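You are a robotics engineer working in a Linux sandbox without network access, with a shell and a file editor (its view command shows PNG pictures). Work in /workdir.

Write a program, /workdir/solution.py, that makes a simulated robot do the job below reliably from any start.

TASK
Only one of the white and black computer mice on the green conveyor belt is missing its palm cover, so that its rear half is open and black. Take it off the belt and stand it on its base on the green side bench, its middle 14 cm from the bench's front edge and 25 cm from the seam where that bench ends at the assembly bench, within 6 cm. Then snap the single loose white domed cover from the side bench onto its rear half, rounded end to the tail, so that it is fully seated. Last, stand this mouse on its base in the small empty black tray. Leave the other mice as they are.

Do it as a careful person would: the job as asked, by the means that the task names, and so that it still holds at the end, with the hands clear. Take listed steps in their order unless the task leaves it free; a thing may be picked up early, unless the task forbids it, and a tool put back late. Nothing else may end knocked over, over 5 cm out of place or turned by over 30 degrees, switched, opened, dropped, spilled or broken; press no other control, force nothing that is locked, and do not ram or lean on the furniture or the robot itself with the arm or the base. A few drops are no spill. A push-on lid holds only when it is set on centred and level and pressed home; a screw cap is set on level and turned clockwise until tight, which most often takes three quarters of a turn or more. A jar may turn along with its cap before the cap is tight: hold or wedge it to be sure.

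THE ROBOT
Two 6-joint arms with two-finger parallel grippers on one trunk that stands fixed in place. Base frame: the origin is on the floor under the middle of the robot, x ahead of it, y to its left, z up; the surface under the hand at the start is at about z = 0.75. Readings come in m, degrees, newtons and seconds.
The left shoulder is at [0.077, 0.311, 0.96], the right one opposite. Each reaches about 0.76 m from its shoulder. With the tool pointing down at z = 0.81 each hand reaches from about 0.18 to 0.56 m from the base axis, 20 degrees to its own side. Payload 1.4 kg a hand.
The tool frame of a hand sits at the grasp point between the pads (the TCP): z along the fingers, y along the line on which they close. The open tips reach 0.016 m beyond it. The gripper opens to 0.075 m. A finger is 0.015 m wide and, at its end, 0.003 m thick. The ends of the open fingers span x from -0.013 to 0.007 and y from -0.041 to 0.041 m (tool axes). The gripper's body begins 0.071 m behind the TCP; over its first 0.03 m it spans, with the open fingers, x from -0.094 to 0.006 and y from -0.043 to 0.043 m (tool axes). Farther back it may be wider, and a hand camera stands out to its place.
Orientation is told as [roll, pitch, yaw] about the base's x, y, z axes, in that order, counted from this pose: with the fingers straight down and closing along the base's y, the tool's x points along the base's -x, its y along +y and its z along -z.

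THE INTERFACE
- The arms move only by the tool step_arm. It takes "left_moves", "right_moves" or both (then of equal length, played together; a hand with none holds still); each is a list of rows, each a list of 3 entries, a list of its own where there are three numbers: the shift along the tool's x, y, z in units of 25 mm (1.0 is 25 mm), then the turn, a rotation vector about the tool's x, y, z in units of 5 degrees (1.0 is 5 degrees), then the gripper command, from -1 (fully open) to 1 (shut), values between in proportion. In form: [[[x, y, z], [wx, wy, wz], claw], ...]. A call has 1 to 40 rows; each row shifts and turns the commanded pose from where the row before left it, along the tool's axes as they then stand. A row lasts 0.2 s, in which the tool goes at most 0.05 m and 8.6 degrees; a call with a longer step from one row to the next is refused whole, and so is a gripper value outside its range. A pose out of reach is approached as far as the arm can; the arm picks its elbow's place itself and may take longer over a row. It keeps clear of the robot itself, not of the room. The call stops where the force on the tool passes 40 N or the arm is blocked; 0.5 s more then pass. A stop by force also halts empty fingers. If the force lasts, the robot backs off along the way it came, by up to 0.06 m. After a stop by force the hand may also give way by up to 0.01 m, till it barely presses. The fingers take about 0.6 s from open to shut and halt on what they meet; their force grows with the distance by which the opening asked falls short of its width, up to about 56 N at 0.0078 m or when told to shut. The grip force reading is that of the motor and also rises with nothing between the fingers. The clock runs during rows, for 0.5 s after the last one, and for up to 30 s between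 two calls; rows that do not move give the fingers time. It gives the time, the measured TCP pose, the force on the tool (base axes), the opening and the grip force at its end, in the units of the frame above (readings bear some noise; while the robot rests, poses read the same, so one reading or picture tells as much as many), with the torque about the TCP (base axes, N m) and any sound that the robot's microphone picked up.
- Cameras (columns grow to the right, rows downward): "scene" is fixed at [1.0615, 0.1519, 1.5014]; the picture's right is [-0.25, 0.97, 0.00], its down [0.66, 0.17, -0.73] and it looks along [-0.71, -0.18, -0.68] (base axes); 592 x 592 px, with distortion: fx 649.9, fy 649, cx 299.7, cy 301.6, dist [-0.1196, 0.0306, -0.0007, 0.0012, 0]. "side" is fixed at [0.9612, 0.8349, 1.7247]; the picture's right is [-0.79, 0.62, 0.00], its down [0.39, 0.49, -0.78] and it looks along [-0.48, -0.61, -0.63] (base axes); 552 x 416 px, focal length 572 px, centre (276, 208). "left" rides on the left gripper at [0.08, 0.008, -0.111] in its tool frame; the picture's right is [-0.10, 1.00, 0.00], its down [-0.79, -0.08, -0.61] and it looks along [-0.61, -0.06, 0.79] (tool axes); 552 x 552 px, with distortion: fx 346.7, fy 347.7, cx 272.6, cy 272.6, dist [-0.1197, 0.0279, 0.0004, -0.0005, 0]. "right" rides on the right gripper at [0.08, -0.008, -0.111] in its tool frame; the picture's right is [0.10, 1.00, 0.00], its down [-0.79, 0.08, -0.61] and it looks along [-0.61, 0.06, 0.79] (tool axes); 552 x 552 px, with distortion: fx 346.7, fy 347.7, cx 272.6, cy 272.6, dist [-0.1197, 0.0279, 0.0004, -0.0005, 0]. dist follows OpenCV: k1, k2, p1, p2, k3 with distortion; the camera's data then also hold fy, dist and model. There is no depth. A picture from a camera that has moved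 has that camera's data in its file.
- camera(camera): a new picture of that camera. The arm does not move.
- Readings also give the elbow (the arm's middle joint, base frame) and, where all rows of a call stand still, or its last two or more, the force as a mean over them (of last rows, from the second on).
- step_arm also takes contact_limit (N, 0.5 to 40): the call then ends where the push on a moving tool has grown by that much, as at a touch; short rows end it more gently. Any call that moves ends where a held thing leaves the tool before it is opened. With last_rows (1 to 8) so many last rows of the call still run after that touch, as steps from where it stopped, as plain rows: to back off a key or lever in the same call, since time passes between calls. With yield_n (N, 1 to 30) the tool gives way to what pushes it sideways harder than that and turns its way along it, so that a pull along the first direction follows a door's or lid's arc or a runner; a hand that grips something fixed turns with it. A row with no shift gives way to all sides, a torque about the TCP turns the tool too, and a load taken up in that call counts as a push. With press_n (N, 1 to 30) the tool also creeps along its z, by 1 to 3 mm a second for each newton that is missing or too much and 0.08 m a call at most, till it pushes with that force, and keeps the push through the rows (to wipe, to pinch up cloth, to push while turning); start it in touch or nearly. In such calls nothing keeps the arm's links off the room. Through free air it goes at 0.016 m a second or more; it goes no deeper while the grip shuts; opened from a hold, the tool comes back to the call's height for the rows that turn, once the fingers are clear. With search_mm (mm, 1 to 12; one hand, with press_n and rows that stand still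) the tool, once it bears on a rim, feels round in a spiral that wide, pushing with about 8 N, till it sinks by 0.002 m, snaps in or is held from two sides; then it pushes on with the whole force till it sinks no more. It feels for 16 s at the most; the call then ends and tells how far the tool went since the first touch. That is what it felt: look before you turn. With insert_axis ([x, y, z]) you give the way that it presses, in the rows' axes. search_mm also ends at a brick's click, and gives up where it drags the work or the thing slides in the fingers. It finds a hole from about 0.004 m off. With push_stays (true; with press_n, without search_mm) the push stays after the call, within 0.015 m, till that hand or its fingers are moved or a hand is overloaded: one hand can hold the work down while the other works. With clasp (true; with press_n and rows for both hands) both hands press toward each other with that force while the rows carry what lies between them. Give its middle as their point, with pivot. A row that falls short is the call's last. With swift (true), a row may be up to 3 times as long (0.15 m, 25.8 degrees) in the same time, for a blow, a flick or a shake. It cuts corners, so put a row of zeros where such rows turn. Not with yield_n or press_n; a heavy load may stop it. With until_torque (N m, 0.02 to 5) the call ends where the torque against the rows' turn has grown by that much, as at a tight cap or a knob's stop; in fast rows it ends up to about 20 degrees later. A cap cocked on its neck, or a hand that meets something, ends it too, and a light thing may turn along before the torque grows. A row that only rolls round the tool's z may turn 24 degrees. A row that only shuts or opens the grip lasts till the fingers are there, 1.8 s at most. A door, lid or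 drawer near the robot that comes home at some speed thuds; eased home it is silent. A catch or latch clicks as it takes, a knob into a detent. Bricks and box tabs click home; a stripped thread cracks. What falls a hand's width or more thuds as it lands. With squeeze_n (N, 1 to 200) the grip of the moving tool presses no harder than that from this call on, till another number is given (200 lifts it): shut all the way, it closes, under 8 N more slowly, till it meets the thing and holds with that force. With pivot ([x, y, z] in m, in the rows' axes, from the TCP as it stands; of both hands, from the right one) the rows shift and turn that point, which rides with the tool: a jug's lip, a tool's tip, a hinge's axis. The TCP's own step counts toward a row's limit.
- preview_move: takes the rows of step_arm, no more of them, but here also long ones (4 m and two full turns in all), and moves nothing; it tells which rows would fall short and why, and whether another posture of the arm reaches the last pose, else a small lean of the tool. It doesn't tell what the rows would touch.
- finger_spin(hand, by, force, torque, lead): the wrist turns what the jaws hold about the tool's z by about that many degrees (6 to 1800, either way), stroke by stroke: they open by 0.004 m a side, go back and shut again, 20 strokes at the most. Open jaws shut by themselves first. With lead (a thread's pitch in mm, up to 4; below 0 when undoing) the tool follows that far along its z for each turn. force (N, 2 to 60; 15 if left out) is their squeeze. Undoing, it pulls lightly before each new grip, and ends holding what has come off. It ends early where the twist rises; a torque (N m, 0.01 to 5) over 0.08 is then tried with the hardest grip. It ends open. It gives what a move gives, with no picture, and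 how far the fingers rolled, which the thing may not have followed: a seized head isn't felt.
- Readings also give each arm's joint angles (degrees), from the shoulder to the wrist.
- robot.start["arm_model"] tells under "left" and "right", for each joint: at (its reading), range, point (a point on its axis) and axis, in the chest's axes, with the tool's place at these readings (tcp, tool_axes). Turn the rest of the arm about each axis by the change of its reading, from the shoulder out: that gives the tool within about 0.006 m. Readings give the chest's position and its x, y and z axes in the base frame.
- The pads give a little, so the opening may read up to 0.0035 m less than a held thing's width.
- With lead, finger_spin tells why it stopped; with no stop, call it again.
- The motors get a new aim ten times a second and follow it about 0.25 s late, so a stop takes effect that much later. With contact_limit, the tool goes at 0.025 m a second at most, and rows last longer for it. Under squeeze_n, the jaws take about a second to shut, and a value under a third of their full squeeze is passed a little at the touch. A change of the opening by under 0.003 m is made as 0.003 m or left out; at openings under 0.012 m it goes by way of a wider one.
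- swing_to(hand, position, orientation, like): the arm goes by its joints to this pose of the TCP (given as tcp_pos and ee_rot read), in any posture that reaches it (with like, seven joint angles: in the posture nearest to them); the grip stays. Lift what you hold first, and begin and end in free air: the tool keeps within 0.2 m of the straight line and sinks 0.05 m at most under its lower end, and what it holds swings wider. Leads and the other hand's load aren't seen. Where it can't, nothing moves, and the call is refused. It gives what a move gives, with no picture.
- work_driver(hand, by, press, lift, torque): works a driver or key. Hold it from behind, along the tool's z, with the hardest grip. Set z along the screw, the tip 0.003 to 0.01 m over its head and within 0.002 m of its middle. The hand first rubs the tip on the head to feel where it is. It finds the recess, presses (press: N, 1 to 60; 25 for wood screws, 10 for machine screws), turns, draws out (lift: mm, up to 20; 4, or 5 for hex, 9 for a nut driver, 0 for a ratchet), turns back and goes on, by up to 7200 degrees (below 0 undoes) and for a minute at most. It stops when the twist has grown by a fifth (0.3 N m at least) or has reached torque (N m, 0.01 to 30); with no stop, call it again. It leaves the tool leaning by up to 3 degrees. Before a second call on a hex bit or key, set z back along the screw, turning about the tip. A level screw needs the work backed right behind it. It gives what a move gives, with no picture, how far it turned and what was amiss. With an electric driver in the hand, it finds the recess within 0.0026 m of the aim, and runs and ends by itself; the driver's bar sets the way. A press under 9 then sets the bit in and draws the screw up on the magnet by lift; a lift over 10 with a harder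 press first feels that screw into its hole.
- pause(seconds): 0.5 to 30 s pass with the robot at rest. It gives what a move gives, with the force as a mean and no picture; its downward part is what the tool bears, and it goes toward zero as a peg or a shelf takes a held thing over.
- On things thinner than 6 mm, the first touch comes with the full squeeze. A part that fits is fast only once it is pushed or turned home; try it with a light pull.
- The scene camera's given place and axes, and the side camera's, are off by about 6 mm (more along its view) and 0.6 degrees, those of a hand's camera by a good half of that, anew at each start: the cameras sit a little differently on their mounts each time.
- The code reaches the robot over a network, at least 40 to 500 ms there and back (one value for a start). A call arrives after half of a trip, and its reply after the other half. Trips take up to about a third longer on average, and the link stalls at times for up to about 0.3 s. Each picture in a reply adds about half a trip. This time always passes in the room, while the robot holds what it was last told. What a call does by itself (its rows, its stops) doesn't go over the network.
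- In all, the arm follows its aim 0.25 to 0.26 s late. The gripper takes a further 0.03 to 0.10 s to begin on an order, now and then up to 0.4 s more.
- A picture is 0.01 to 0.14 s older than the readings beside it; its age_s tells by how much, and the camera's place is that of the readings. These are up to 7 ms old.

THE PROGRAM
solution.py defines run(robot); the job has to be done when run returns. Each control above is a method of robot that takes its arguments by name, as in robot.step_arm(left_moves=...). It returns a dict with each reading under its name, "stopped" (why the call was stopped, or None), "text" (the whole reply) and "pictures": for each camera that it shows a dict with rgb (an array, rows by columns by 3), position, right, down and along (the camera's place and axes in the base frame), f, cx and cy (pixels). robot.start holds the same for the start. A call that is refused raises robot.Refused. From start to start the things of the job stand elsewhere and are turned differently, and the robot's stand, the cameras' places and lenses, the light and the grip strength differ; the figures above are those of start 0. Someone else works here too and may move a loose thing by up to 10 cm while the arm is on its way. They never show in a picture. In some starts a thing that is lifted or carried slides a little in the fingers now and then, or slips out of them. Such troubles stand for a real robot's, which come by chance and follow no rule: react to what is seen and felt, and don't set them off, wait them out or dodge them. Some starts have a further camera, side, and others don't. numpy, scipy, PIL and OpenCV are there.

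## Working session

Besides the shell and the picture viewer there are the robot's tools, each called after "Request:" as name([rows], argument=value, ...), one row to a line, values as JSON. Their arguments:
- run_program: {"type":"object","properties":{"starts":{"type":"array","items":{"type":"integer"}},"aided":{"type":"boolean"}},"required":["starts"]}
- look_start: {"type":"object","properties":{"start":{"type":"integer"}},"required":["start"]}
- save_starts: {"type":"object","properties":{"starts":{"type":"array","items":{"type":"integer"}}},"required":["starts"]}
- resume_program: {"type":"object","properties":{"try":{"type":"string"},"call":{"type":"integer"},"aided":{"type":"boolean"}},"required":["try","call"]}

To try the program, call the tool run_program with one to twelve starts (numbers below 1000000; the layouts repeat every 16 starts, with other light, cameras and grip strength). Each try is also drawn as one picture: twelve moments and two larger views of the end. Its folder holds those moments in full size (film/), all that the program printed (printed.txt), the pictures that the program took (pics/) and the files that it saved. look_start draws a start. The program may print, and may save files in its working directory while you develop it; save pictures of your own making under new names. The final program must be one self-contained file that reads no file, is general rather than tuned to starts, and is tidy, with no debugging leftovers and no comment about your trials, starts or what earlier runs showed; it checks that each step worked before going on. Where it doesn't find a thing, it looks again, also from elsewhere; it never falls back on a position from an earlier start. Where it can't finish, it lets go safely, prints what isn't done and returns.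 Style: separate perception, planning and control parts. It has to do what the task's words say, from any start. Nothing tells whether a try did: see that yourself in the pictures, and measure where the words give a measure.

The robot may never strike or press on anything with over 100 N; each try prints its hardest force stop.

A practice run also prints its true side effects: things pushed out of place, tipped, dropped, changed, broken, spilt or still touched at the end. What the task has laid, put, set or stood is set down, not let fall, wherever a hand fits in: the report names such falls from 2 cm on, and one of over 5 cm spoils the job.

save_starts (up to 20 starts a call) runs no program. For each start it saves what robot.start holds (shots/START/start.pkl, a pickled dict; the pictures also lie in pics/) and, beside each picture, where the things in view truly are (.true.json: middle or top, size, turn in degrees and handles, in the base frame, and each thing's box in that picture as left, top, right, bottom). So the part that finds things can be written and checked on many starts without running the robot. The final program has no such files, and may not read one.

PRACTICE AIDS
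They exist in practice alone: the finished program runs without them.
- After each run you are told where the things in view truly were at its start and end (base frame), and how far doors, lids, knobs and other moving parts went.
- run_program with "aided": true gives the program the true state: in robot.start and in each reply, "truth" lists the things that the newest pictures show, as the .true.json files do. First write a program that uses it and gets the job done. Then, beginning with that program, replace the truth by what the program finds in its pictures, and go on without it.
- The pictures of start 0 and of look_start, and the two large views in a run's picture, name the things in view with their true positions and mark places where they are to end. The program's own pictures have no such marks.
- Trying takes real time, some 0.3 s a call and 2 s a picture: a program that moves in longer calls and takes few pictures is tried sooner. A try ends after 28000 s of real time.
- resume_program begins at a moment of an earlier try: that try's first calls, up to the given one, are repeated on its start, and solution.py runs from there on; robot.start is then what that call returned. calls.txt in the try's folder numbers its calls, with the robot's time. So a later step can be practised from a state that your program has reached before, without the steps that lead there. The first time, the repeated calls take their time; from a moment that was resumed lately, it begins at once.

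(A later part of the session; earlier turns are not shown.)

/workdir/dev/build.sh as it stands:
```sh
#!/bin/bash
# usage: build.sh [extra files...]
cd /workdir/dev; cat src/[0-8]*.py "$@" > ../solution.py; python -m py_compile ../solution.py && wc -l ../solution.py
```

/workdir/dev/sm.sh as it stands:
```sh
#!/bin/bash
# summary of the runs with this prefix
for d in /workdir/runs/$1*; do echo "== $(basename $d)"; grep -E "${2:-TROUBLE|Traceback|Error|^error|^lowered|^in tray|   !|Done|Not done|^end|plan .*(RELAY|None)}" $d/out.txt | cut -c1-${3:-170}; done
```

```bash
cd /workdir/dev; cat src/70_job.py
```

```text
# ======================================================================================
# The job
# ======================================================================================

GOAL_ON_BENCH = pose((0.14, 0.25, 0))       # from the front edge, and from the seam
BENCH_DEPTH = 0.30                          # from the front edge to the belt
SQUEEZE = {"open mouse": 45, "mouse": 45, "cover": 12}    # N
TAIL_FIRST = pose((0, 0, 3 * MM), turn("x", -3.5))        # the fingers then don't drag the main buttons down
PRESSES = ((39, 28), (41, 31), (37, 31))    # where along the mouse (mm), and how hard (N)
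WORK_AREA = flat_pose(0.45, 0.0, TABLE_HEIGHT, 0), 0.52   # its middle and its radius
LOOKOUTS = (("right", 0.36, -0.12), ("left", 0.6, 0.2), ("left", 0.36, 0.1), ("right", 0.34, -0.35),
            ("right", 0.6, -0.02), ("left", 0.62, 0.38))
MOST_STEPS, MOST_TROUBLES = 24, 10


def centred(error, slack=1):
    """Whether a cover at this pose relative to its seat lies in its guides."""
    return max(*abs(error[:3, 3]) / MM / [1.4, 1.4, 2.8], np.linalg.norm(rotvec(error)) / 2.2) < slack


def stands_in(tray, mouse):
    """Whether a mouse stands upright on the tray's floor."""
    local = inv(tray) @ mouse
    inside = (abs(apply(local, footprint("mouse"))[:, :2]) < np.array(BLOCKS["tray"][:2]) * MM - 2 * MM).all()
    return bool(inside and lean_of(local) < 6 and local[2, 3] < TRAY_FLOOR + 8 * MM)


class Job:
    """What is known of the room, and the steps of the work."""

    def __init__(self, robot):
        self.arms = {side: Arm(robot, side) for side in SIDES}
        self.fixed_cameras = [Camera(robot, name) for name in ("scene", "side") if name in robot.start["pictures"]]
        self.working = None
        self.bench, self.views = None, []
        self.mouse, self.cover, self.tray = Thing("open mouse"), Thing("cover"), Thing("tray")
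        self.other_mice = []
        self.on_bench = self.in_tray = False
        self.presses = 0

    @property
    def covered(self):
        """Whether the cover lies on the mouse, snapped or not."""
        return self.mouse.kind == "mouse"

    @property
    def snapped(self):
        return self.covered and any(arm.heard_snap for arm in self.arms.values())

    def forget_snap(self):
        for arm in self.arms.values():
            arm.heard_snap = False

    # ---------------------------------------------------------------- looking

    def use(self, side):
        """Takes all other arms out of the way, and returns this one."""
        for arm in self.arms.values():
            if arm.side != side:
                arm.park()
        self.working = side
        return self.arms.get(side)

    def overview(self, source):
        """A picture from a fixed camera or from a lookout; and the area that it serves for."""
        if source in LOOKOUTS:
            side, x, y = source
            middle = flat_pose(x, y, TABLE_HEIGHT, 0)
            return self.use(side).look_at(middle, 0, 0.42), (middle, 0.26)
        self.use(None)
        return source.view(), WORK_AREA

    def overviews(self):
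        """The pictures of this survey, each taken when it is first needed."""
        for k, source in enumerate([*self.fixed_cameras, *LOOKOUTS]):
            if k == len(self.views):
                self.views.append(self.overview(source))
            yield self.views[k]

    def loose_things(self):
        return [self.mouse, self.tray] + [self.cover] * (not self.covered)

    def obstacles(self, thing):
        return [other for other in self.loose_things() + self.other_mice if other is not thing]

    def find(self, view, kind, *where):
        """The pose of the job's own thing of this kind, leaving aside what belongs to the other mice; or None."""
        for T in find_all(view, kind, *where):
            across, along, _ = apply(inv(self.bench), T[:3, 3])
            if (kind != "open mouse" and across > BENCH_DEPTH) or (kind == "cover" and along < -0.12):
                continue
            if across > 0 and clearance(T[None, :3, 3], 0, self.other_mice) > 5 * MM:
                return T
        return None

    def locate(self, *kinds):
        """Searches the overviews for a thing of one of these kinds; returns its kind and its pose."""
        for view, area in self.overviews():
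            for kind in kinds:
                T = self.find(view, kind, *area)
                if T is not None:
                    return kind, T
        raise Trouble("the %s is not in sight" % kinds[0])

    def locate_bench(self):
        views = [camera.first_view for camera in self.fixed_cameras + [arm.camera for arm in self.arms.values()]]
        for view, _ in self.overviews():
            views.append(view)
            bench = find_bench(views)
            if bench is not None:
                return bench
        raise Trouble("the bench's seam is not in sight")

    def note_other_mice(self, poses):
        """Of finished mice at these poses, keeps those in mind that stand on the belt."""
        for T in poses:
            if apply(inv(self.bench), T[:3, 3])[0] > BENCH_DEPTH:
                self.other_mice = [mouse for mouse in self.other_mice if gap_between(mouse.T, T)[0] > 0.05]
                self.other_mice.append(Thing("mouse", T))

    def survey(self):
        """Finds the bench and the loose things, and sees what still holds of the work so far."""
        self.views, self.other_mice = [], []
        self.bench = self.locate_bench() if self.bench is None else self.bench
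        view, area = next(self.overviews())
        self.note_other_mice(find_all(view, "mouse", *area))
        _, self.tray.T = self.locate("tray")
        if self.snapped:
            with suppress(Trouble):     # on the tray's rim it only shows from close by, where it was last held
                self.mouse.kind, self.mouse.T = self.locate("mouse", "open mouse")
        elif self.on_bench:
            _, self.mouse.T = self.locate("open mouse", "mouse", "mouse front")
            self.examine(hand_over_nose(self.mouse.T))
        else:
            _, self.mouse.T = self.locate("open mouse")
        if not self.covered:
            _, self.cover.T = self.locate("cover")
            self.on_bench = self.on_bench and self.mouse_at_goal()
            self.forget_snap()

    def spot(self, arm, thing, heading, focus=pose()):
        """Finds a thing from a little way off, and from elsewhere if that won't do; returns the picture."""
        for aside, distance in ((0, 0.27), (45, 0.33), (-45, 0.33)):
            view = arm.look_at(thing.T @ focus, heading + aside, distance)
            for scope in ((0.045, 15, UPRIGHT), (0.14, 180, UPRIGHT), (0.14, 180, LEANING)):
                T = self.find(view, thing.kind, level(thing.T), *scope)
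                if T is not None:
                    thing.T = T
                    return view
        raise Trouble("the %s is not where it was" % thing.kind)

    def inspect(self, arm, thing, heading):
        """Sees with this arm where a thing and its neighbours are."""
        view = self.spot(arm, thing, heading)
        if thing is self.mouse and not self.on_bench:
            around = find_all(view, "mouse", level(thing.T), 0.22)
            self.note_other_mice(T for T in around if gap_between(T, thing.T)[0] > 0.05)
        for other in self.obstacles(thing):
            if gap_between(other.T, thing.T)[0] < 0.2:
                where = other.kind, level(other.T), 0.045, 15
                other.T = (find_all(view, *where) or find_all(arm.look_at(other.T, heading), *where) or [other.T])[0]

    def examine(self, side):
        """Looks over the mouse's nose to see whether the cover lies on or against its rear, and how."""
        front = Thing("mouse front", self.mouse.T)
        view = self.spot(self.use(side), front, yaw_of(front.T) + 90, SEAT)
        whole = find_all(view, "mouse", front.T, 0.02, 0)
        cover = find_cover_by(view, front.T)
        cover = front.T @ SEAT if cover is None and whole else cover
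        self.mouse.kind, self.mouse.T = "open mouse", front.T
        if cover is not None and clearance(apply(cover, footprint("cover")), 0, [self.mouse]) < -5 * MM:
            self.mouse.kind, self.cover.T = "mouse", cover

    def rehearse(self, arm, base, tool):
        """Sees a thing with the empty hand held much as it will be with its load, which will then hide some of it."""
        expected = base.T
        self.inspect(arm, base, heading_of(base.T @ tool))
        if not close(expected, base.T, 0.045, 15):
            raise Trouble("the %s has moved" % base.kind)
        arm.travel(pose(HOVER * UP) @ base.T @ tool)
        self.sight(arm.look(), base)

    def sight(self, view, thing, held=False):
        """Updates the pose of a thing that should be close to where it was."""
        T = track(view, thing.kind, thing.T, held)
        if T is None:
            T = (find_all(view, thing.kind, thing.T, 0.04, 15) + [None])[0]
        if T is None:
            raise Trouble("the %s is not where it was" % thing.kind)
        thing.T = T

    def check_hold(self, arm):
        """Sees how the load lies in the fingers now; returns the picture, with the load masked."""
        view, thing = arm.look(), arm.load
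        thing.T = arm.T @ arm.held
        if not arm.holds():
            raise Trouble("the %s is not in the fingers" % thing.kind)
        self.sight(view, thing, held=True)
        arm.held = inv(arm.T) @ thing.T
        mask_out(view, thing.kind, thing.T)
        return view

    def cover_error(self, arm, grasp):
        """Sees the cover and the mouse under it from above; returns the cover's pose relative to its seat."""
        arm.travel(pose(HOVER * UP) @ self.cover.T @ grasp)
        view, body = arm.look(), Thing("open mouse", self.mouse.T)
        self.sight(view, self.cover)
        mask_out(view, "cover", self.cover.T)
        self.sight(view, body)
        self.mouse.T = body.T
        if not shows_cover(view, self.cover.T, self.mouse.T):
            raise Trouble("the cover is not on the mouse")
        return inv(self.mouse.T @ SEAT) @ self.cover.T

    def mouse_at_goal(self):
        miss = np.linalg.norm((self.mouse.T - self.bench @ GOAL_ON_BENCH)[:2, 3])
        return bool(miss < 0.04 and lean_of(self.mouse.T) < 15)

    # ---------------------------------------------------------------- handling

    def descend(self, arm, thing, tool, heights):
        """Brings the tool down to a pose on a thing, and looks at each height before it goes on."""
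        def aim(height):
            return thing.T @ pose((0, 0, height)) @ tool

        arm.travel(aim(heights[0]))
        for height in heights:
            for _ in range(3):
                if joint_room(arm.side, aim(heights[-1])) < -2:
                    raise Trouble("the %s is out of reach" % thing.kind)
                arm.move(aim(height), 0.05, 1.2 * MM + 0.05 * height)
                self.sight(arm.look(), thing)
                miss = gap_between(arm.T, aim(height))[0]
                if miss < 2.5 * MM + 0.07 * height:
                    break
            if miss > 6 * MM + 0.15 * height:
                raise Trouble("the hand does not get to the %s" % thing.kind)

    def pick(self, arm, thing, grasp, lift):
        """Grips a thing and lifts it; returns the pose in which it rested."""
        self.descend(arm, thing, grasp, (HOVER, 15 * MM, 0))
        arm.shut(SQUEEZE[thing.kind])
        if not arm.holds():
            raise Trouble("the fingers missed the %s" % thing.kind)
        self.sight(arm.look(), thing)
        rest = thing.T
        arm.load, arm.held = thing, inv(arm.T) @ rest
        arm.way_back = shifted(arm.T, lift * UP), lift
        arm.move(arm.way_back[0], 0.05)
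        self.check_hold(arm)
        return rest

    def fetch(self, thing, base, choices):
        """Takes a thing and carries it over the best end; choices() gives ends in the base's frame, and their costs.

        Returns the arm that holds it; or None, if it had to set the thing down on the way.
        """
        def plan(sides):
            return plan_carry(thing, base.T, *choices(), self.bench, self.obstacles(thing), sides)

        rough = plan(SIDES)
        heading = heading_of(thing.T @ rough.grasp) if rough else 0
        first = rough.side if rough else nearer_side(thing.T)
        for side in sorted(SIDES, key=lambda side: side != first):
            arm = self.use(side)
            self.inspect(arm, thing, heading)
            carry = plan([side])
            if carry and not carry.relay and base in self.loose_things():
                self.rehearse(arm, base, inv(base.T) @ carry.end @ carry.grasp)
                carry = plan([side])
            if carry:
                break
        else:
            raise NoWay("no hand can take the %s" % thing.kind)
        thing.tried.append(carry)
        rest = self.pick(arm, thing, carry.grasp, carry.height)
        rest = level(rest) if propped(rest) else rest
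        table = TABLE_HEIGHT if carry.relay else base.T[2, 3]
        arm.move(carried_over(rest, carry.end, table + carry.height) @ inv(arm.held), 0.1)
        if carry.relay:
            self.set_down(arm, carry.height)
            return None
        return arm

    def let_go(self, arm):
        """Opens the fingers and lifts them clear; returns the picture from there."""
        arm.load.T = arm.T @ arm.held
        arm.open()
        arm.move(shifted(arm.T, HOVER * UP), 0.06)
        return arm.look()

    def set_down(self, arm, height):
        """Lowers the load from about this height until it stands, lets go, and sees where it is."""
        thing, meant = arm.load, arm.T @ arm.held
        if thing is self.mouse and held_by_nose(arm.held):
            meant = meant @ TAIL_FIRST
        self.check_hold(arm)
        if not close(thing.T, meant, 4 * MM, 2):
            arm.move(meant @ inv(arm.held), 0.05)
        arm.lower(height)
        self.sight(self.let_go(arm), thing)

    def recover(self):
        """Takes a load back to where it came from, and leaves both hands empty, open and clear of the things."""
        for arm in self.arms.values():
            if arm.load is not None and arm.holds():
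                lifted, lift = arm.way_back
                with suppress(Trouble):
                    arm.rise(lifted[2, 3])
                    arm.move(lifted, 0.1)
                with suppress(Trouble):
                    arm.lower(lift)
            if arm.load is not None:
                arm.load.T = arm.T @ arm.held
            with suppress(Trouble):
                if arm.claw > 0:
                    arm.open()
                arm.rise(FREE_HEIGHT)

    # ---------------------------------------------------------------- the steps

    def stand_on_bench(self):
        goal = Thing("goal", self.bench @ GOAL_ON_BENCH)
        arm = self.fetch(self.mouse, goal, lambda: bench_ends(goal.T, self.cover.T, self.tray.T))
        if arm:
            self.set_down(arm, (arm.T @ arm.held)[2, 3] - TABLE_HEIGHT)
            self.on_bench = self.mouse_at_goal()

    def bring_cover(self):
        try:
            arm = self.fetch(self.cover, self.mouse, lambda: (np.array([SEAT]), np.zeros(1)))
        except NoWay:
            self.on_bench = False       # the mouse is to be stood anew, where it leaves room for the cover
            raise
        if arm:
            self.lay_cover(arm)

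    def lay_cover(self, arm):
        """Guides the held cover down to its seat, watching both, and lets go of it."""
        def over_seat(height):
            return self.mouse.T @ pose((0, 0.5 * MM, height)) @ SEAT @ inv(arm.held)

        def watch():
            self.sight(self.check_hold(arm), self.mouse)
            if self.mouse.T[2, 3] > stood[2, 3] + 0.02:
                raise Trouble("the mouse hangs on the cover")

        stood = self.mouse.T
        watch()
        for height in np.array([38, 24, 12, 6, 3]) * MM:
            for _ in range(3 if height > 5 * MM else 5):
                if joint_room(arm.side, over_seat(height)) < -1:
                    raise Trouble("the cover's seat is out of reach")
                arm.move(over_seat(height), 0.04, 0.8 * MM + 0.04 * height)
                watch()
                miss = np.linalg.norm((inv(self.mouse.T) @ self.cover.T - SEAT)[:2, 3] - [0, 0.5 * MM])
                if miss < 0.7 * MM + 0.12 * height:
                    break
        arm.push(over_seat(0), arm.held[:3, 3], -2.5 * self.mouse.T[:3, 2])
        self.mouse.kind = "mouse"
        self.let_go(arm)

    def hand_for_cover(self):
        """The arm and the grasp for the cover that lies on the mouse, once that arm has seen it."""
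        hand = hand_for_seat(self.mouse.T, self.cover.T, self.working)
        if hand is None:
            raise Trouble("no hand can reach the cover on the mouse")
        if hand[0] != self.working:
            self.examine(hand[0])
        if not self.covered:
            raise Trouble("the cover is not on the mouse")
        return self.arms[hand[0]], hand[1]

    def seat_cover(self):
        """Presses the cover home if it lies centred on the mouse, and else lays it anew."""
        arm, grasp = self.hand_for_cover()
        if self.presses < len(PRESSES) and centred(self.cover_error(arm, grasp)):
            self.presses += 1
            self.press(arm, heading_of(SEAT @ grasp), *PRESSES[self.presses - 1])
            if not centred(self.cover_error(arm, grasp), 2):
                self.forget_snap()
        else:
            self.presses = 0
            self.examine(arm.side)
            arm, grasp = self.hand_for_cover()
            self.pick(arm, self.cover, grasp, CARRY_HEIGHTS[2])
            self.mouse.kind = "open mouse"
            self.lay_cover(arm)

    def press(self, arm, heading, y, force):
        """Pushes on the cover's dome with the shut fingertips."""
        tool = tips_at(y, np.interp(y, [33, 47], [40.2, 33.9]), heading)
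        arm.shut(30)
        self.descend(arm, self.mouse, tool, (15 * MM, 4 * MM))
        arm.push(self.mouse.T @ tool, (0, 0, 16 * MM), -force * self.mouse.T[:3, 2])
        arm.ease_off(12 * MM)
        arm.move(shifted(arm.T, 10 * MM * UP), 0.05)
        arm.open()
        self.cover.T = self.mouse.T @ SEAT

    def stand_in_tray(self):
        if gap_between(self.mouse.T, self.tray.T)[0] < 0.05:
            arm = self.use(nearer_side(self.tray.T))
            self.inspect(arm, self.mouse, 0)
            self.check_tray(arm)
        arm = None if self.in_tray else self.fetch(self.mouse, self.tray, tray_ends)
        if not arm:
            return
        ends, costs = tray_ends()
        height = CARRY_HEIGHTS[1] - TRAY_FLOOR
        self.sight(self.check_hold(arm), self.tray)
        k = best_end(arm.side, arm.T, arm.held, self.tray.T @ ends, costs)
        if k is None:
            raise Trouble("the tray is out of reach")
        above = pose(height * UP) @ ends[k]
        for _ in range(4):
            arm.move(self.tray.T @ above @ inv(arm.held), 0.06, 2 * MM)
            self.sight(self.check_hold(arm), self.tray)
            if close(self.mouse.T, self.tray.T @ above, 5 * MM, 3):
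                break
        self.set_down(arm, height)
        self.check_tray(arm)

    def check_tray(self, arm):
        view = arm.look_at(self.tray.T, heading_of(arm.T))
        self.sight(view, self.mouse)
        mask_out(view, "mouse", self.mouse.T)
        self.sight(view, self.tray)
        self.in_tray = stands_in(self.tray.T, self.mouse.T)

    def steps_left(self):
        steps = ((self.on_bench, self.stand_on_bench, "standing the mouse on the side bench"),
                 (self.covered, self.bring_cover, "laying the cover on the mouse"),
                 (self.snapped, self.seat_cover, "snapping the cover home"),
                 (self.in_tray, self.stand_in_tray, "standing the mouse in the tray"))
        return [(step, words) for done, step, words in steps if not done]


def run(robot):
    job, surveyed, troubles = Job(robot), False, 0
    for _ in range(MOST_STEPS):
        if not job.steps_left() or troubles == MOST_TROUBLES:
            break
        try:
            if not surveyed:
                job.survey()
                surveyed = True
            job.steps_left()[0][0]()
        except (Trouble, ValueError) as trouble:
            print("Looking again, because", trouble)
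            surveyed, troubles = False, troubles + 1
            job.recover()
    with suppress(Trouble):
        job.use(None)
    left = [words for _, words in job.steps_left()]
    print("Not done: " + "; ".join(left) if left else "Done.")
```

View /workdir/runs/057_start454929/film.png

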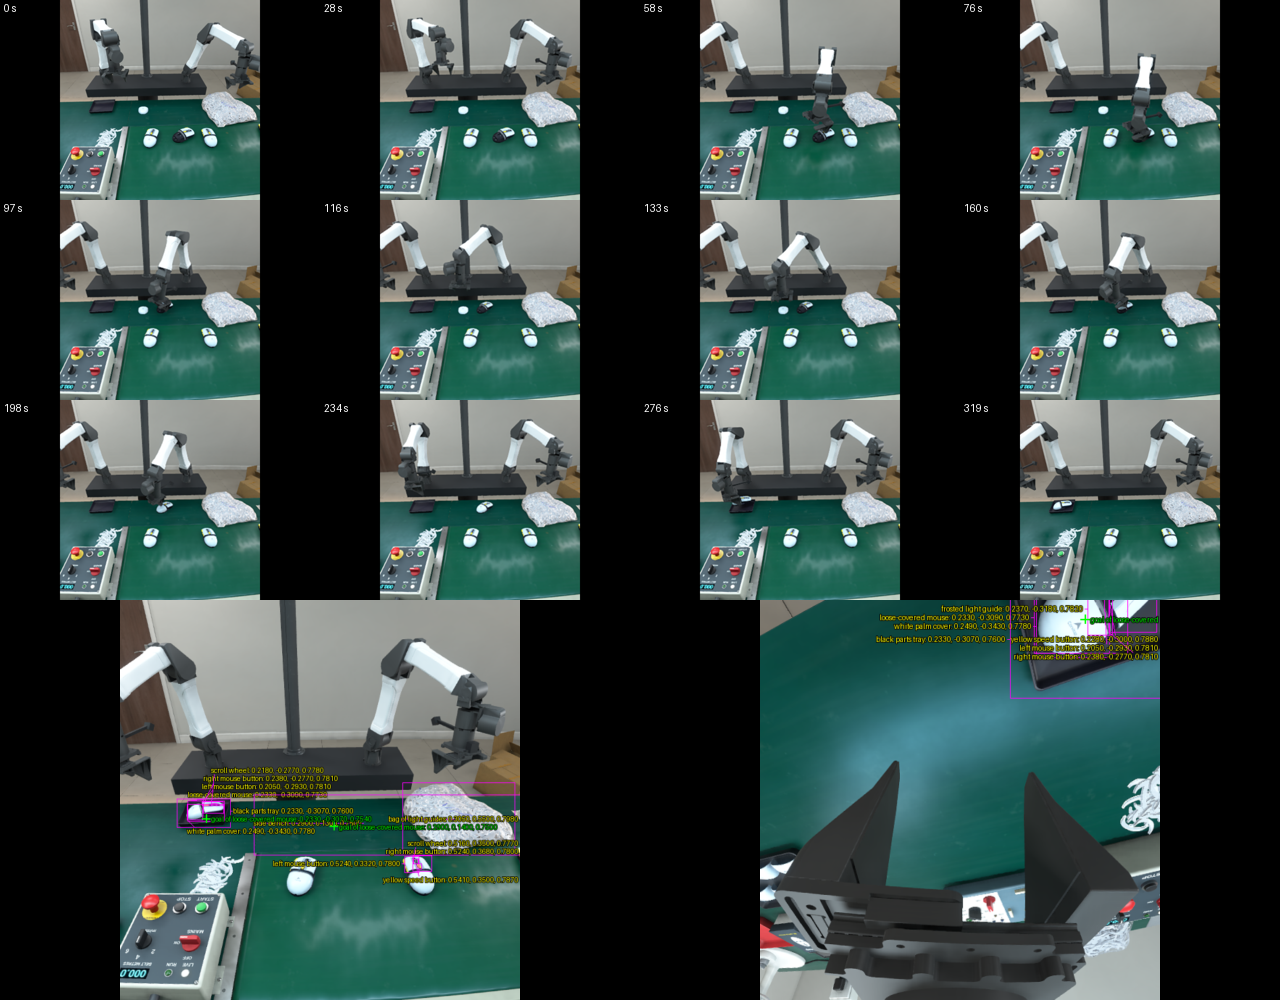

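```bash
cd /workdir/dev; ./sm.sh 057 2>/dev/null | head -60; cp -r src src_v10; ./build.sh; tail -5 ../solution.py; head -40 ../solution.py; grep -n "open(\|pickle\|truth\|TODO\|start [0-9]" ../solution.py; awk 'length>120' ../solution.py | wc -l; cat final_check.py final_check2.py
```

```text
== 057_start17
lowered 33 expected 23 went 22 F [0.7, 0.4, 2.0, 2.8, 3.4] dz [3.7 5.2 1.5 2.4 2.1 0.9 3.  1.2 1.6 0.1 0.4]
error 83 [ 0.  -0.3  1.   0.1  0.4 -0.4] True
   ! 90 step_arm ['heard: snap']
error 96 [ 0.1  0.4 -0.   0.2  0.1 -0.3] True
lowered 143 expected 32 went 35 F [0.8, 0.7, 2.0, 1.1, 4.8] dz [4.  4.7 4.2 3.5 4.3 2.5 1.9 1.  2.6 2.1 1.2 2.4 0.2]
in tray [  -6.3    0.3    7.     1.3    1.1 -157.2] True
Done.
end 154 t=269
== 057_start269730
lowered 37 expected 22 went 23 F [0.8, 0.7, 2.5, 2.6, 4.3] dz [ 3.8  3.9  2.1  2.3  2.   3.2  1.6  1.5  1.9 -0.   0.2]
error 94 [-0.1 -0.6  0.6 -0.3 -0.1 -0.3] True
   ! 101 step_arm ['heard: snap']
error 109 [ 0.1 -0.2 -0.5 -0.5 -0.1 -0.3] True
lowered 154 expected 32 went 31 F [1.3, 0.2, 0.7, 2.8, 4.6] dz [4.3 5.3 3.3 4.1 3.9 2.5 2.  1.8 2.  1.3 0.2]
in tray [  -0.2   -2.9    4.     0.6   -1.5 -179.9] True
Done.
end 161 t=290
== 057_start454929
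lowered 40 expected 23 went 22 F [1.7, 0.5, 2.5, 3.6, 4.1] dz [ 4.9  3.3  2.3  1.6  1.7  2.2  1.6  2.9  1.2 -0.   0.7]
error 87 [ 0.2  0.   0.7 -0.   0.1 -0.1] True
   ! 94 step_arm ['heard: snap']
error 100 [ 0.1 -0.  -0.8 -0.6  0.1 -0.1] True
lowered 147 expected 32 went 34 F [1.7, 0.8, 0.6, 1.1, 5.1] dz [5.2 3.4 4.2 3.  4.1 2.1 1.2 2.5 2.1 2.  2.2 2.  0.1]
in tray [   1.6   -2.4   -2.    -0.7   -0.9 -157.8] True
Done.
end 156 t=318
== 057_start476546
lowered 38 expected 22 went 22 F [0.8, 1.0, 0.9, 2.1, 4.9] dz [5.5 3.5 1.8 2.1 0.8 2.9 1.  1.9 2.1 0.2]
error 88 [ 0.4 -0.3  0.7 -0.  -0.1 -0.4] True
   ! 96 step_arm ['heard: snap']
error 102 [ 0.1 -0.  -0.4 -0.2 -0.1 -0.4] True
lowered 157 expected 32 went 30 F [0.6, 1.7, 1.7, 0.8, 4.7] dz [4.7 3.6 4.1 3.8 3.7 2.9 1.1 1.7 1.9 1.9 0.5]
in tray [  2.1  -2.    4.4  -1.8   1.7 179.7] True
Done.
end 164 t=275
== 057_start533537
lowered 37 expected 23 went 22 F [0.8, 1.0, 1.4, 2.6, 4.2] dz [4.5 3.1 3.  0.9 2.3 1.8 1.8 2.2 1.8 0.1 0.8]
error 89 [-0.1 -0.   1.   0.2  0.6 -0.3] True
   ! 96 step_arm ['heard: snap']
error 102 [-0.   0.2 -0.3 -0.1  0.5 -0.2] True
lowered 150 expected 32 went 33 F [0.9, 1.3, 1.2, 3.0, 5.2] dz [4.  4.1 4.6 3.5 3.8 1.9 2.1 1.8 2.2 2.1 2.  0.7 0.1]
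in tray [   1.    -1.9   -1.5   -1.    -2.6 -150.2] True
Done.
end 159 t=283
== 057_start571204
lowered 48 expected 23 went 24 F [1.3, 1.3, 2.5, 4.4, 5.6] dz [4.1 4.2 2.2 1.7 2.  2.1 2.  1.8 2.2 1.3 0.1 0.2]
error 100 [-0.   0.3  1.   0.3 -0.1 -0.7] True
   ! 108 step_arm ['heard: snap']
error 114 [ 0.2  0.3 -0.7 -0.2  0.  -0.6] True
lowered 170 expected 32 went 33 F [0.7, 1.9, 3.1, 4.2, 6.1] dz [4.6 4.7 3.  4.3 4.  1.6 1.7 1.8 1.8 2.4 2.1 0.3 1.2]
in tray [ 0.1  0.2  3.2 -1.6  1.  14.6] True
Done.
end 178 t=278
== 057_start647431
lowered 42 expected 24 went 22 F [1.6, 0.9, 3.2, 4.0, 7.5] dz [5.2 3.2 4.7 0.8 2.  1.7 1.8 1.5 0.5 0.4]
error 107 [ 0.3 -0.2  0.9 -0.1 -0.3  0.6] True
   ! 114 step_arm ['heard: snap']
error 120 [ 0.1 -0.  -0.7 -0.5 -0.3  0.6] True
lowered 163 expected 32 went 34 F [0.5, 0.7, 0.8, 1.7, 5.5] dz [4.9 3.6 4.1 4.  4.3 1.7 1.7 2.1 1.6 1.8 1.7 2.5 0.3]
1663 ../solution.py
            job.recover()
    with suppress(Trouble):
        job.use(None)
    left = [words for _, words in job.steps_left()]
    print("Not done: " + "; ".join(left) if left else "Done.")
"""Puts the palm cover on the open mouse from the conveyor belt, and stands the mouse in the black tray.

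Perception fits models of the mouse, the cover and the tray to the edges in the pictures. The fixed cameras tell
roughly where things are; each hand's own camera then guides it, which cancels the errors in the arm's readings.
Planning chooses the arm, the grasp and the way for each carry. Control moves one arm and feels for contact.
The job checks every step by sight, grip or sound, and after any trouble it puts the load back and looks again.
"""

from contextlib import suppress

import cv2
import numpy as np
from scipy import fft
from scipy.interpolate import PchipInterpolator
from scipy.spatial import ConvexHull
from scipy.spatial.transform import Rotation

MM = 0.001
UP = np.array([0.0, 0.0, 1.0])
TABLE_HEIGHT = 0.75


# ======================================================================================
# Geometry: poses are 4 x 4 matrices, lengths are metres, angles are degrees
# ======================================================================================

def pose(position=(0, 0, 0), rotation=None):
    T = np.eye(4)
    T[:3, 3] = position
    if rotation is not None:
        T[:3, :3] = rotation
    return T


def turn(axes, angles):
    return Rotation.from_euler(axes, angles, degrees=True).as_matrix()


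def rotvec(R):
    return Rotation.from_matrix(R[:3, :3]).as_rotvec(degrees=True)
1174:    def open(self):
1495:        arm.open()
1524:                    arm.open()
1605:        arm.open()
0
from lib import *
bench={571204:(.34,.13),683925:(.34,.08),794646:(.39,.13),815367:(.34,.08),926088:(.34,.08),437609:(.34,.13),548330:(.39,.18),659051:(.34,.13),769772:(.29,.18),880493:(.34,.08),391214:(.34,.08),602335:(.34,.13)}
ims=[];lab=[]
for s,(x,y) in bench.items():
    d=f'../runs/055_start{s}'
    ps=sorted(glob.glob(d+'/pics/*.png')); ims.append(cv2.imread(ps[-1])); lab.append(str(s))
    goal=flat_pose(x,y+.01,TABLE_HEIGHT,0); cam=json.load(open(d+'/pics/000_scene.json')); gains=white_balance(cv2.imread(d+'/pics/000_scene.png')[...,::-1]); out=[]
    for f in sorted(glob.glob(d+'/film/*.png'))[2:]:
        im=cv2.imread(f)[...,::-1]; ref=cv2.imread(d+'/pics/000_scene.png')
        if im.shape!=ref.shape: im=cv2.resize(np.ascontiguousarray(im),ref.shape[1::-1])
        v=View(dict(cam,rgb=im),gains)
        for kind in ('open mouse','mouse'):
            for T in find_all(v,kind,goal,0.12)[:1]:
                out.append('%s %s %.0fmm'%(os.path.basename(f)[3:-4],kind,np.linalg.norm((T-goal)[:2,3])/MM))
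    print(s,out)
mont(ims,'m1.png',4,330,lab)
from lib import *
bench={571204:(.34,.13),683925:(.34,.08),794646:(.39,.13),815367:(.34,.08),926088:(.34,.08),437609:(.34,.13),548330:(.39,.18),659051:(.34,.13),769772:(.29,.18),880493:(.34,.08),391214:(.34,.08),602335:(.34,.13)}
for s,(x,y) in bench.items():
    d=f'../runs/055_start{s}'
    goal=flat_pose(x,y+.01,TABLE_HEIGHT,0); out=[]
    for f in sorted(glob.glob(d+'/pics/*t.png'))[6:]:
        v=pic(f)
        if v.T[2,3]<TABLE_HEIGHT+0.17 : continue
        for kind in ('open mouse','mouse'):
            for T in find_all(v,kind,goal,0.11)[:1]:
                out.append('%s:%s%.0f'%(os.path.basename(f)[:3],kind[0],np.linalg.norm((T-goal)[:2,3])/MM))
    print(s,' '.join(out),flush=True)
```

Request:
run_program(starts=[742000,742001,742002,742003,742004,742005,742006,742007,742008,742009,742010,742011])

```text
start 742000: the program ran to its end; ended at 274 s after 161 calls; force stops 0; side effects: none; picture: runs/058_start742000/film.png
truly, at the start (base frame, m): loose-covered mouse middle [0.583, 0.174, 0.772], turned 64.0 degrees; side bench top [0.34, 0.08, 0.75], turned -90.0 degrees; black tray top [0.318, -0.278, 0.754], turned 28.0 degrees; bag of light guides middle [0.355, 0.5, 0.798], turned -90.0 degrees; black parts tray middle [0.318, -0.278, 0.76], turned 28.0 degrees; white palm cover middle [0.34, -0.07, 0.762], turned -90.0 degrees; frosted light guide middle [0.515, -0.215, 0.757], turned -81.0 degrees; frosted light guide middle [0.53, -0.238, 0.759], turned 0.0 degrees; frosted light guide middle [0.545, -0.239, 0.758], turned -134.0 degrees; frosted light guide middle [0.543, -0.225, 0.752], turned -157.0 degrees; frosted light guide middle [0.548, -0.251, 0.76], turned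 -110.0 degrees; frosted light guide middle [0.555, -0.264, 0.77], turned -180.0 degrees; frosted light guide middle [0.556, -0.268, 0.761], turned -111.0 degrees; frosted light guide middle [0.57, -0.252, 0.767], turned 52.0 degrees; frosted light guide middle [0.562, -0.274, 0.754], turned -131.0 degrees; frosted light guide middle [0.57, -0.275, 0.762], turned -8.0 degrees
truly, at the end (base frame, m): loose-covered mouse middle [0.318, -0.278, 0.773], turned 20.0 degrees; side bench top [0.34, 0.08, 0.75], turned -90.0 degrees; black tray top [0.318, -0.278, 0.754], turned 28.0 degrees; bag of light guides middle [0.355, 0.5, 0.798], turned -90.0 degrees; right mouse button middle [0.31, -0.309, 0.781], turned to -0.0 degrees (shut 0.0, open 1.0); scroll wheel middle [0.33, -0.311, 0.778], turned to 0.0 degrees (shut 0.0, open 360.0); yellow speed button middle [0.321, -0.287, 0.788], slid to -0.0 (shut 0.0, open 0.001); left mouse button middle [0.344, -0.297, 0.781], turned to -0.0 degrees (shut 0.0, open 1.0); frosted light guide middle [0.315, -0.268, 0.782], turned 20.0 degrees; yellow thumb button middle [0.351, -0.279, 0.776], slid to -0.0 (shut 0.0, open 0.001); black parts tray middle [0.318, -0.278, 0.76], turned 28.0 degrees; white palm cover middle [0.305, -0.242, 0.778], turned 20.0 degrees; right mouse button middle [0.574, 0.318, 0.78], turned to -0.0 degrees (shut 0.0, open 1.0); scroll wheel middle [0.566, 0.3, 0.777], turned to -0.0 degrees (shut 0.0, open 360.0); frosted light guide middle [0.53, -0.238, 0.759], turned 0.0 degrees; frosted light guide middle [0.556, -0.268, 0.761], turned -111.0 degrees
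truly, parts that move: right mouse button turns from 0 (shut) to 1 (open) degrees: -0 at the start, -0 to -0 on the way, -0 at the end; scroll wheel turns from 0 (shut) to 360 (open) degrees: -0 at the start, -0 to -0 on the way, 0 at the end; right mouse button turns from 0 (shut) to 1 (open) degrees: -0 at the start, -0 to -0 on the way, -0 at the end; left mouse button turns from 0 (shut) to 1 (open) degrees: -0 at the start, -0 to -0 on the way, -0 at the end; yellow speed button slides from 0 (shut) to 1 (open) mm: -0 at the start, -0 to -0 on the way, -0 at the end; yellow thumb button slides from 0 (shut) to 1 (open) mm: -0 at the start, -0 to -0 on the way, -0 at the end; left mouse button turns from 0 (shut) to 1 (open) degrees: -0 at the start, -0 to -0 on the way, -0 at the end; right mouse button turns from 0 (shut) to 1 (open) degrees: -0 at the start, -0 to -0 on the way, -0 at the end
Done.

start 742001: the program ran to its end; ended at 320 s after 166 calls; force stops 0; side effects: none; picture: runs/058_start742001/film.png
truly, at the start (base frame, m): loose-covered mouse middle [0.527, 0.21, 0.772], turned -153.0 degrees; side bench top [0.29, 0.13, 0.75], turned -90.0 degrees; black tray top [0.233, -0.307, 0.754], turned 3.0 degrees; bag of light guides middle [0.305, 0.55, 0.798], turned -90.0 degrees; frosted light guide middle [0.465, -0.165, 0.757], turned -81.0 degrees; frosted light guide middle [0.48, -0.188, 0.759], turned 0.0 degrees; frosted light guide middle [0.495, -0.189, 0.758], turned -134.0 degrees; frosted light guide middle [0.505, -0.214, 0.77], turned -180.0 degrees; frosted light guide middle [0.498, -0.201, 0.76], turned -110.0 degrees; frosted light guide middle [0.493, -0.175, 0.752], turned -157.0 degrees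; frosted light guide middle [0.506, -0.218, 0.761], turned -111.0 degrees; white palm cover middle [0.29, -0.02, 0.762], turned -90.0 degrees; frosted light guide middle [0.52, -0.202, 0.767], turned 52.0 degrees; frosted light guide middle [0.512, -0.224, 0.754], turned -131.0 degrees; frosted light guide middle [0.52, -0.225, 0.762], turned -8.0 degrees; frosted light guide middle [0.537, -0.215, 0.763], turned 95.0 degrees
truly, at the end (base frame, m): loose-covered mouse middle [0.228, -0.312, 0.773], turned -154.0 degrees; side bench top [0.29, 0.13, 0.75], turned -90.0 degrees; black tray top [0.233, -0.307, 0.754], turned 3.0 degrees; bag of light guides middle [0.305, 0.55, 0.798], turned -90.0 degrees; white palm cover middle [0.245, -0.347, 0.778], turned -153.0 degrees; frosted light guide middle [0.233, -0.322, 0.782], turned -154.0 degrees; yellow speed button middle [0.224, -0.304, 0.788], slid to -0.0 (shut 0.0, open 0.001); yellow thumb button middle [0.195, -0.315, 0.776], slid to -0.0 (shut 0.0, open 0.001); left mouse button middle [0.2, -0.297, 0.781], turned to -0.0 degrees (shut 0.0, open 1.0); right mouse button middle [0.233, -0.281, 0.781], turned to -0.0 degrees (shut 0.0, open 1.0); black parts tray middle [0.233, -0.307, 0.76], turned 3.0 degrees; scroll wheel middle [0.213, -0.281, 0.778], turned to -0.0 degrees (shut 0.0, open 360.0); right mouse button middle [0.524, 0.368, 0.78], turned to -0.0 degrees (shut 0.0, open 1.0); scroll wheel middle [0.516, 0.35, 0.777], turned to -0.0 degrees (shut 0.0, open 360.0); left mouse button middle [0.524, 0.332, 0.78], turned to -0.0 degrees (shut 0.0, open 1.0); yellow speed button middle [0.541, 0.35, 0.787], slid to -0.0 (shut 0.0, open 0.001)
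truly, parts that move: right mouse button turns from 0 (shut) to 1 (open) degrees: -0 at the start, -0 to -0 on the way, -0 at the end; scroll wheel turns from 0 (shut) to 360 (open) degrees: -0 at the start, -0 to -0 on the way, -0 at the end; left mouse button turns from 0 (shut) to 1 (open) degrees: -0 at the start, -0 to -0 on the way, -0 at the end; yellow speed button slides from 0 (shut) to 1 (open) mm: -0 at the start, -0 to -0 on the way, -0 at the end; left mouse button turns from 0 (shut) to 1 (open) degrees: -0 at the start, -0 to -0 on the way, -0 at the end; yellow thumb button slides from 0 (shut) to 1 (open) mm: -0 at the start, -0 to -0 on the way, -0 at the end; scroll wheel turns from 0 (shut) to 360 (open) degrees: -0 at the start, -0 to -0 on the way, -0 at the end; right mouse button turns from 0 (shut) to 1 (open) degrees: -0 at the start, -0 to -0 on the way, -0 at the end
Done.

start 742002: the program ran to its end; ended at 284 s after 155 calls; force stops 0; side effects: none; picture: runs/058_start742002/film.png
truly, at the start (base frame, m): loose-covered mouse middle [0.607, 0.21, 0.772], turned 120.0 degrees; side bench top [0.34, 0.13, 0.75], turned -90.0 degrees; black tray top [0.272, -0.299, 0.754], turned 167.0 degrees; bag of light guides middle [0.355, 0.55, 0.798], turned -90.0 degrees; white palm cover middle [0.34, -0.02, 0.762], turned -90.0 degrees; black parts tray middle [0.272, -0.299, 0.76], turned 167.0 degrees; frosted light guide middle [0.515, -0.165, 0.757], turned -81.0 degrees; left mouse button middle [0.554, 0.689, 0.78], turned to -0.0 degrees (shut 0.0, open 1.0); frosted light guide middle [0.53, -0.188, 0.759], turned 0.0 degrees; scroll wheel middle [0.55, 0.709, 0.777], turned to -0.0 degrees (shut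 0.0, open 360.0); right mouse button middle [0.574, 0.368, 0.78], turned to -0.0 degrees (shut 0.0, open 1.0); frosted light guide middle [0.543, -0.175, 0.752], turned -157.0 degrees; frosted light guide middle [0.545, -0.189, 0.758], turned -134.0 degrees; scroll wheel middle [0.566, 0.35, 0.777], turned to -0.0 degrees (shut 0.0, open 360.0); frosted light guide middle [0.548, -0.201, 0.76], turned -110.0 degrees; frosted light guide middle [0.555, -0.214, 0.77], turned -180.0 degrees
truly, at the end (base frame, m): loose-covered mouse middle [0.273, -0.3, 0.773], turned 167.0 degrees; side bench top [0.34, 0.13, 0.75], turned -90.0 degrees; black tray top [0.272, -0.299, 0.754], turned 167.0 degrees; bag of light guides middle [0.355, 0.55, 0.798], turned -90.0 degrees; white palm cover middle [0.264, -0.338, 0.778], turned 167.0 degrees; frosted light guide middle [0.27, -0.31, 0.782], turned 167.0 degrees; yellow speed button middle [0.275, -0.291, 0.788], slid to -0.0 (shut 0.0, open 0.001); right mouse button middle [0.297, -0.278, 0.781], turned to -0.0 degrees (shut 0.0, open 1.0); yellow thumb button middle [0.246, -0.281, 0.776], slid to -0.0 (shut 0.0, open 0.001); black parts tray middle [0.272, -0.299, 0.76], turned 167.0 degrees; left mouse button middle [0.261, -0.27, 0.781], turned to -0.0 degrees (shut 0.0, open 1.0); scroll wheel middle [0.281, -0.266, 0.778], turned to -0.0 degrees (shut 0.0, open 360.0); right mouse button middle [0.574, 0.368, 0.78], turned to -0.0 degrees (shut 0.0, open 1.0); scroll wheel middle [0.566, 0.35, 0.777], turned to -0.0 degrees (shut 0.0, open 360.0); left mouse button middle [0.574, 0.332, 0.78], turned to -0.0 degrees (shut 0.0, open 1.0); yellow speed button middle [0.591, 0.35, 0.787], slid to -0.0 (shut 0.0,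 open 0.001)
truly, parts that move: left mouse button turns from 0 (shut) to 1 (open) degrees: -0 at the start, -0 to -0 on the way, -0 at the end; scroll wheel turns from 0 (shut) to 360 (open) degrees: -0 at the start, -0 to -0 on the way, -0 at the end; right mouse button turns from 0 (shut) to 1 (open) degrees: -0 at the start, -0 to -0 on the way, -0 at the end; scroll wheel turns from 0 (shut) to 360 (open) degrees: -0 at the start, -0 to -0 on the way, -0 at the end; scroll wheel turns from 0 (shut) to 360 (open) degrees: -0 at the start, -0 to -0 on the way, -0 at the end; right mouse button turns from 0 (shut) to 1 (open) degrees: -0 at the start, -0 to -0 on the way, -0 at the end; left mouse button turns from 0 (shut) to 1 (open) degrees: -0 at the start, -0 to -0 on the way, -0 at the end; yellow speed button slides from 0 (shut) to 1 (open) mm: -0 at the start, -0 to -0 on the way, -0 at the end
Done.

start 742003: the program ran to its end; ended at 288 s after 159 calls; force stops 0; side effects: none; picture: runs/058_start742003/film.png
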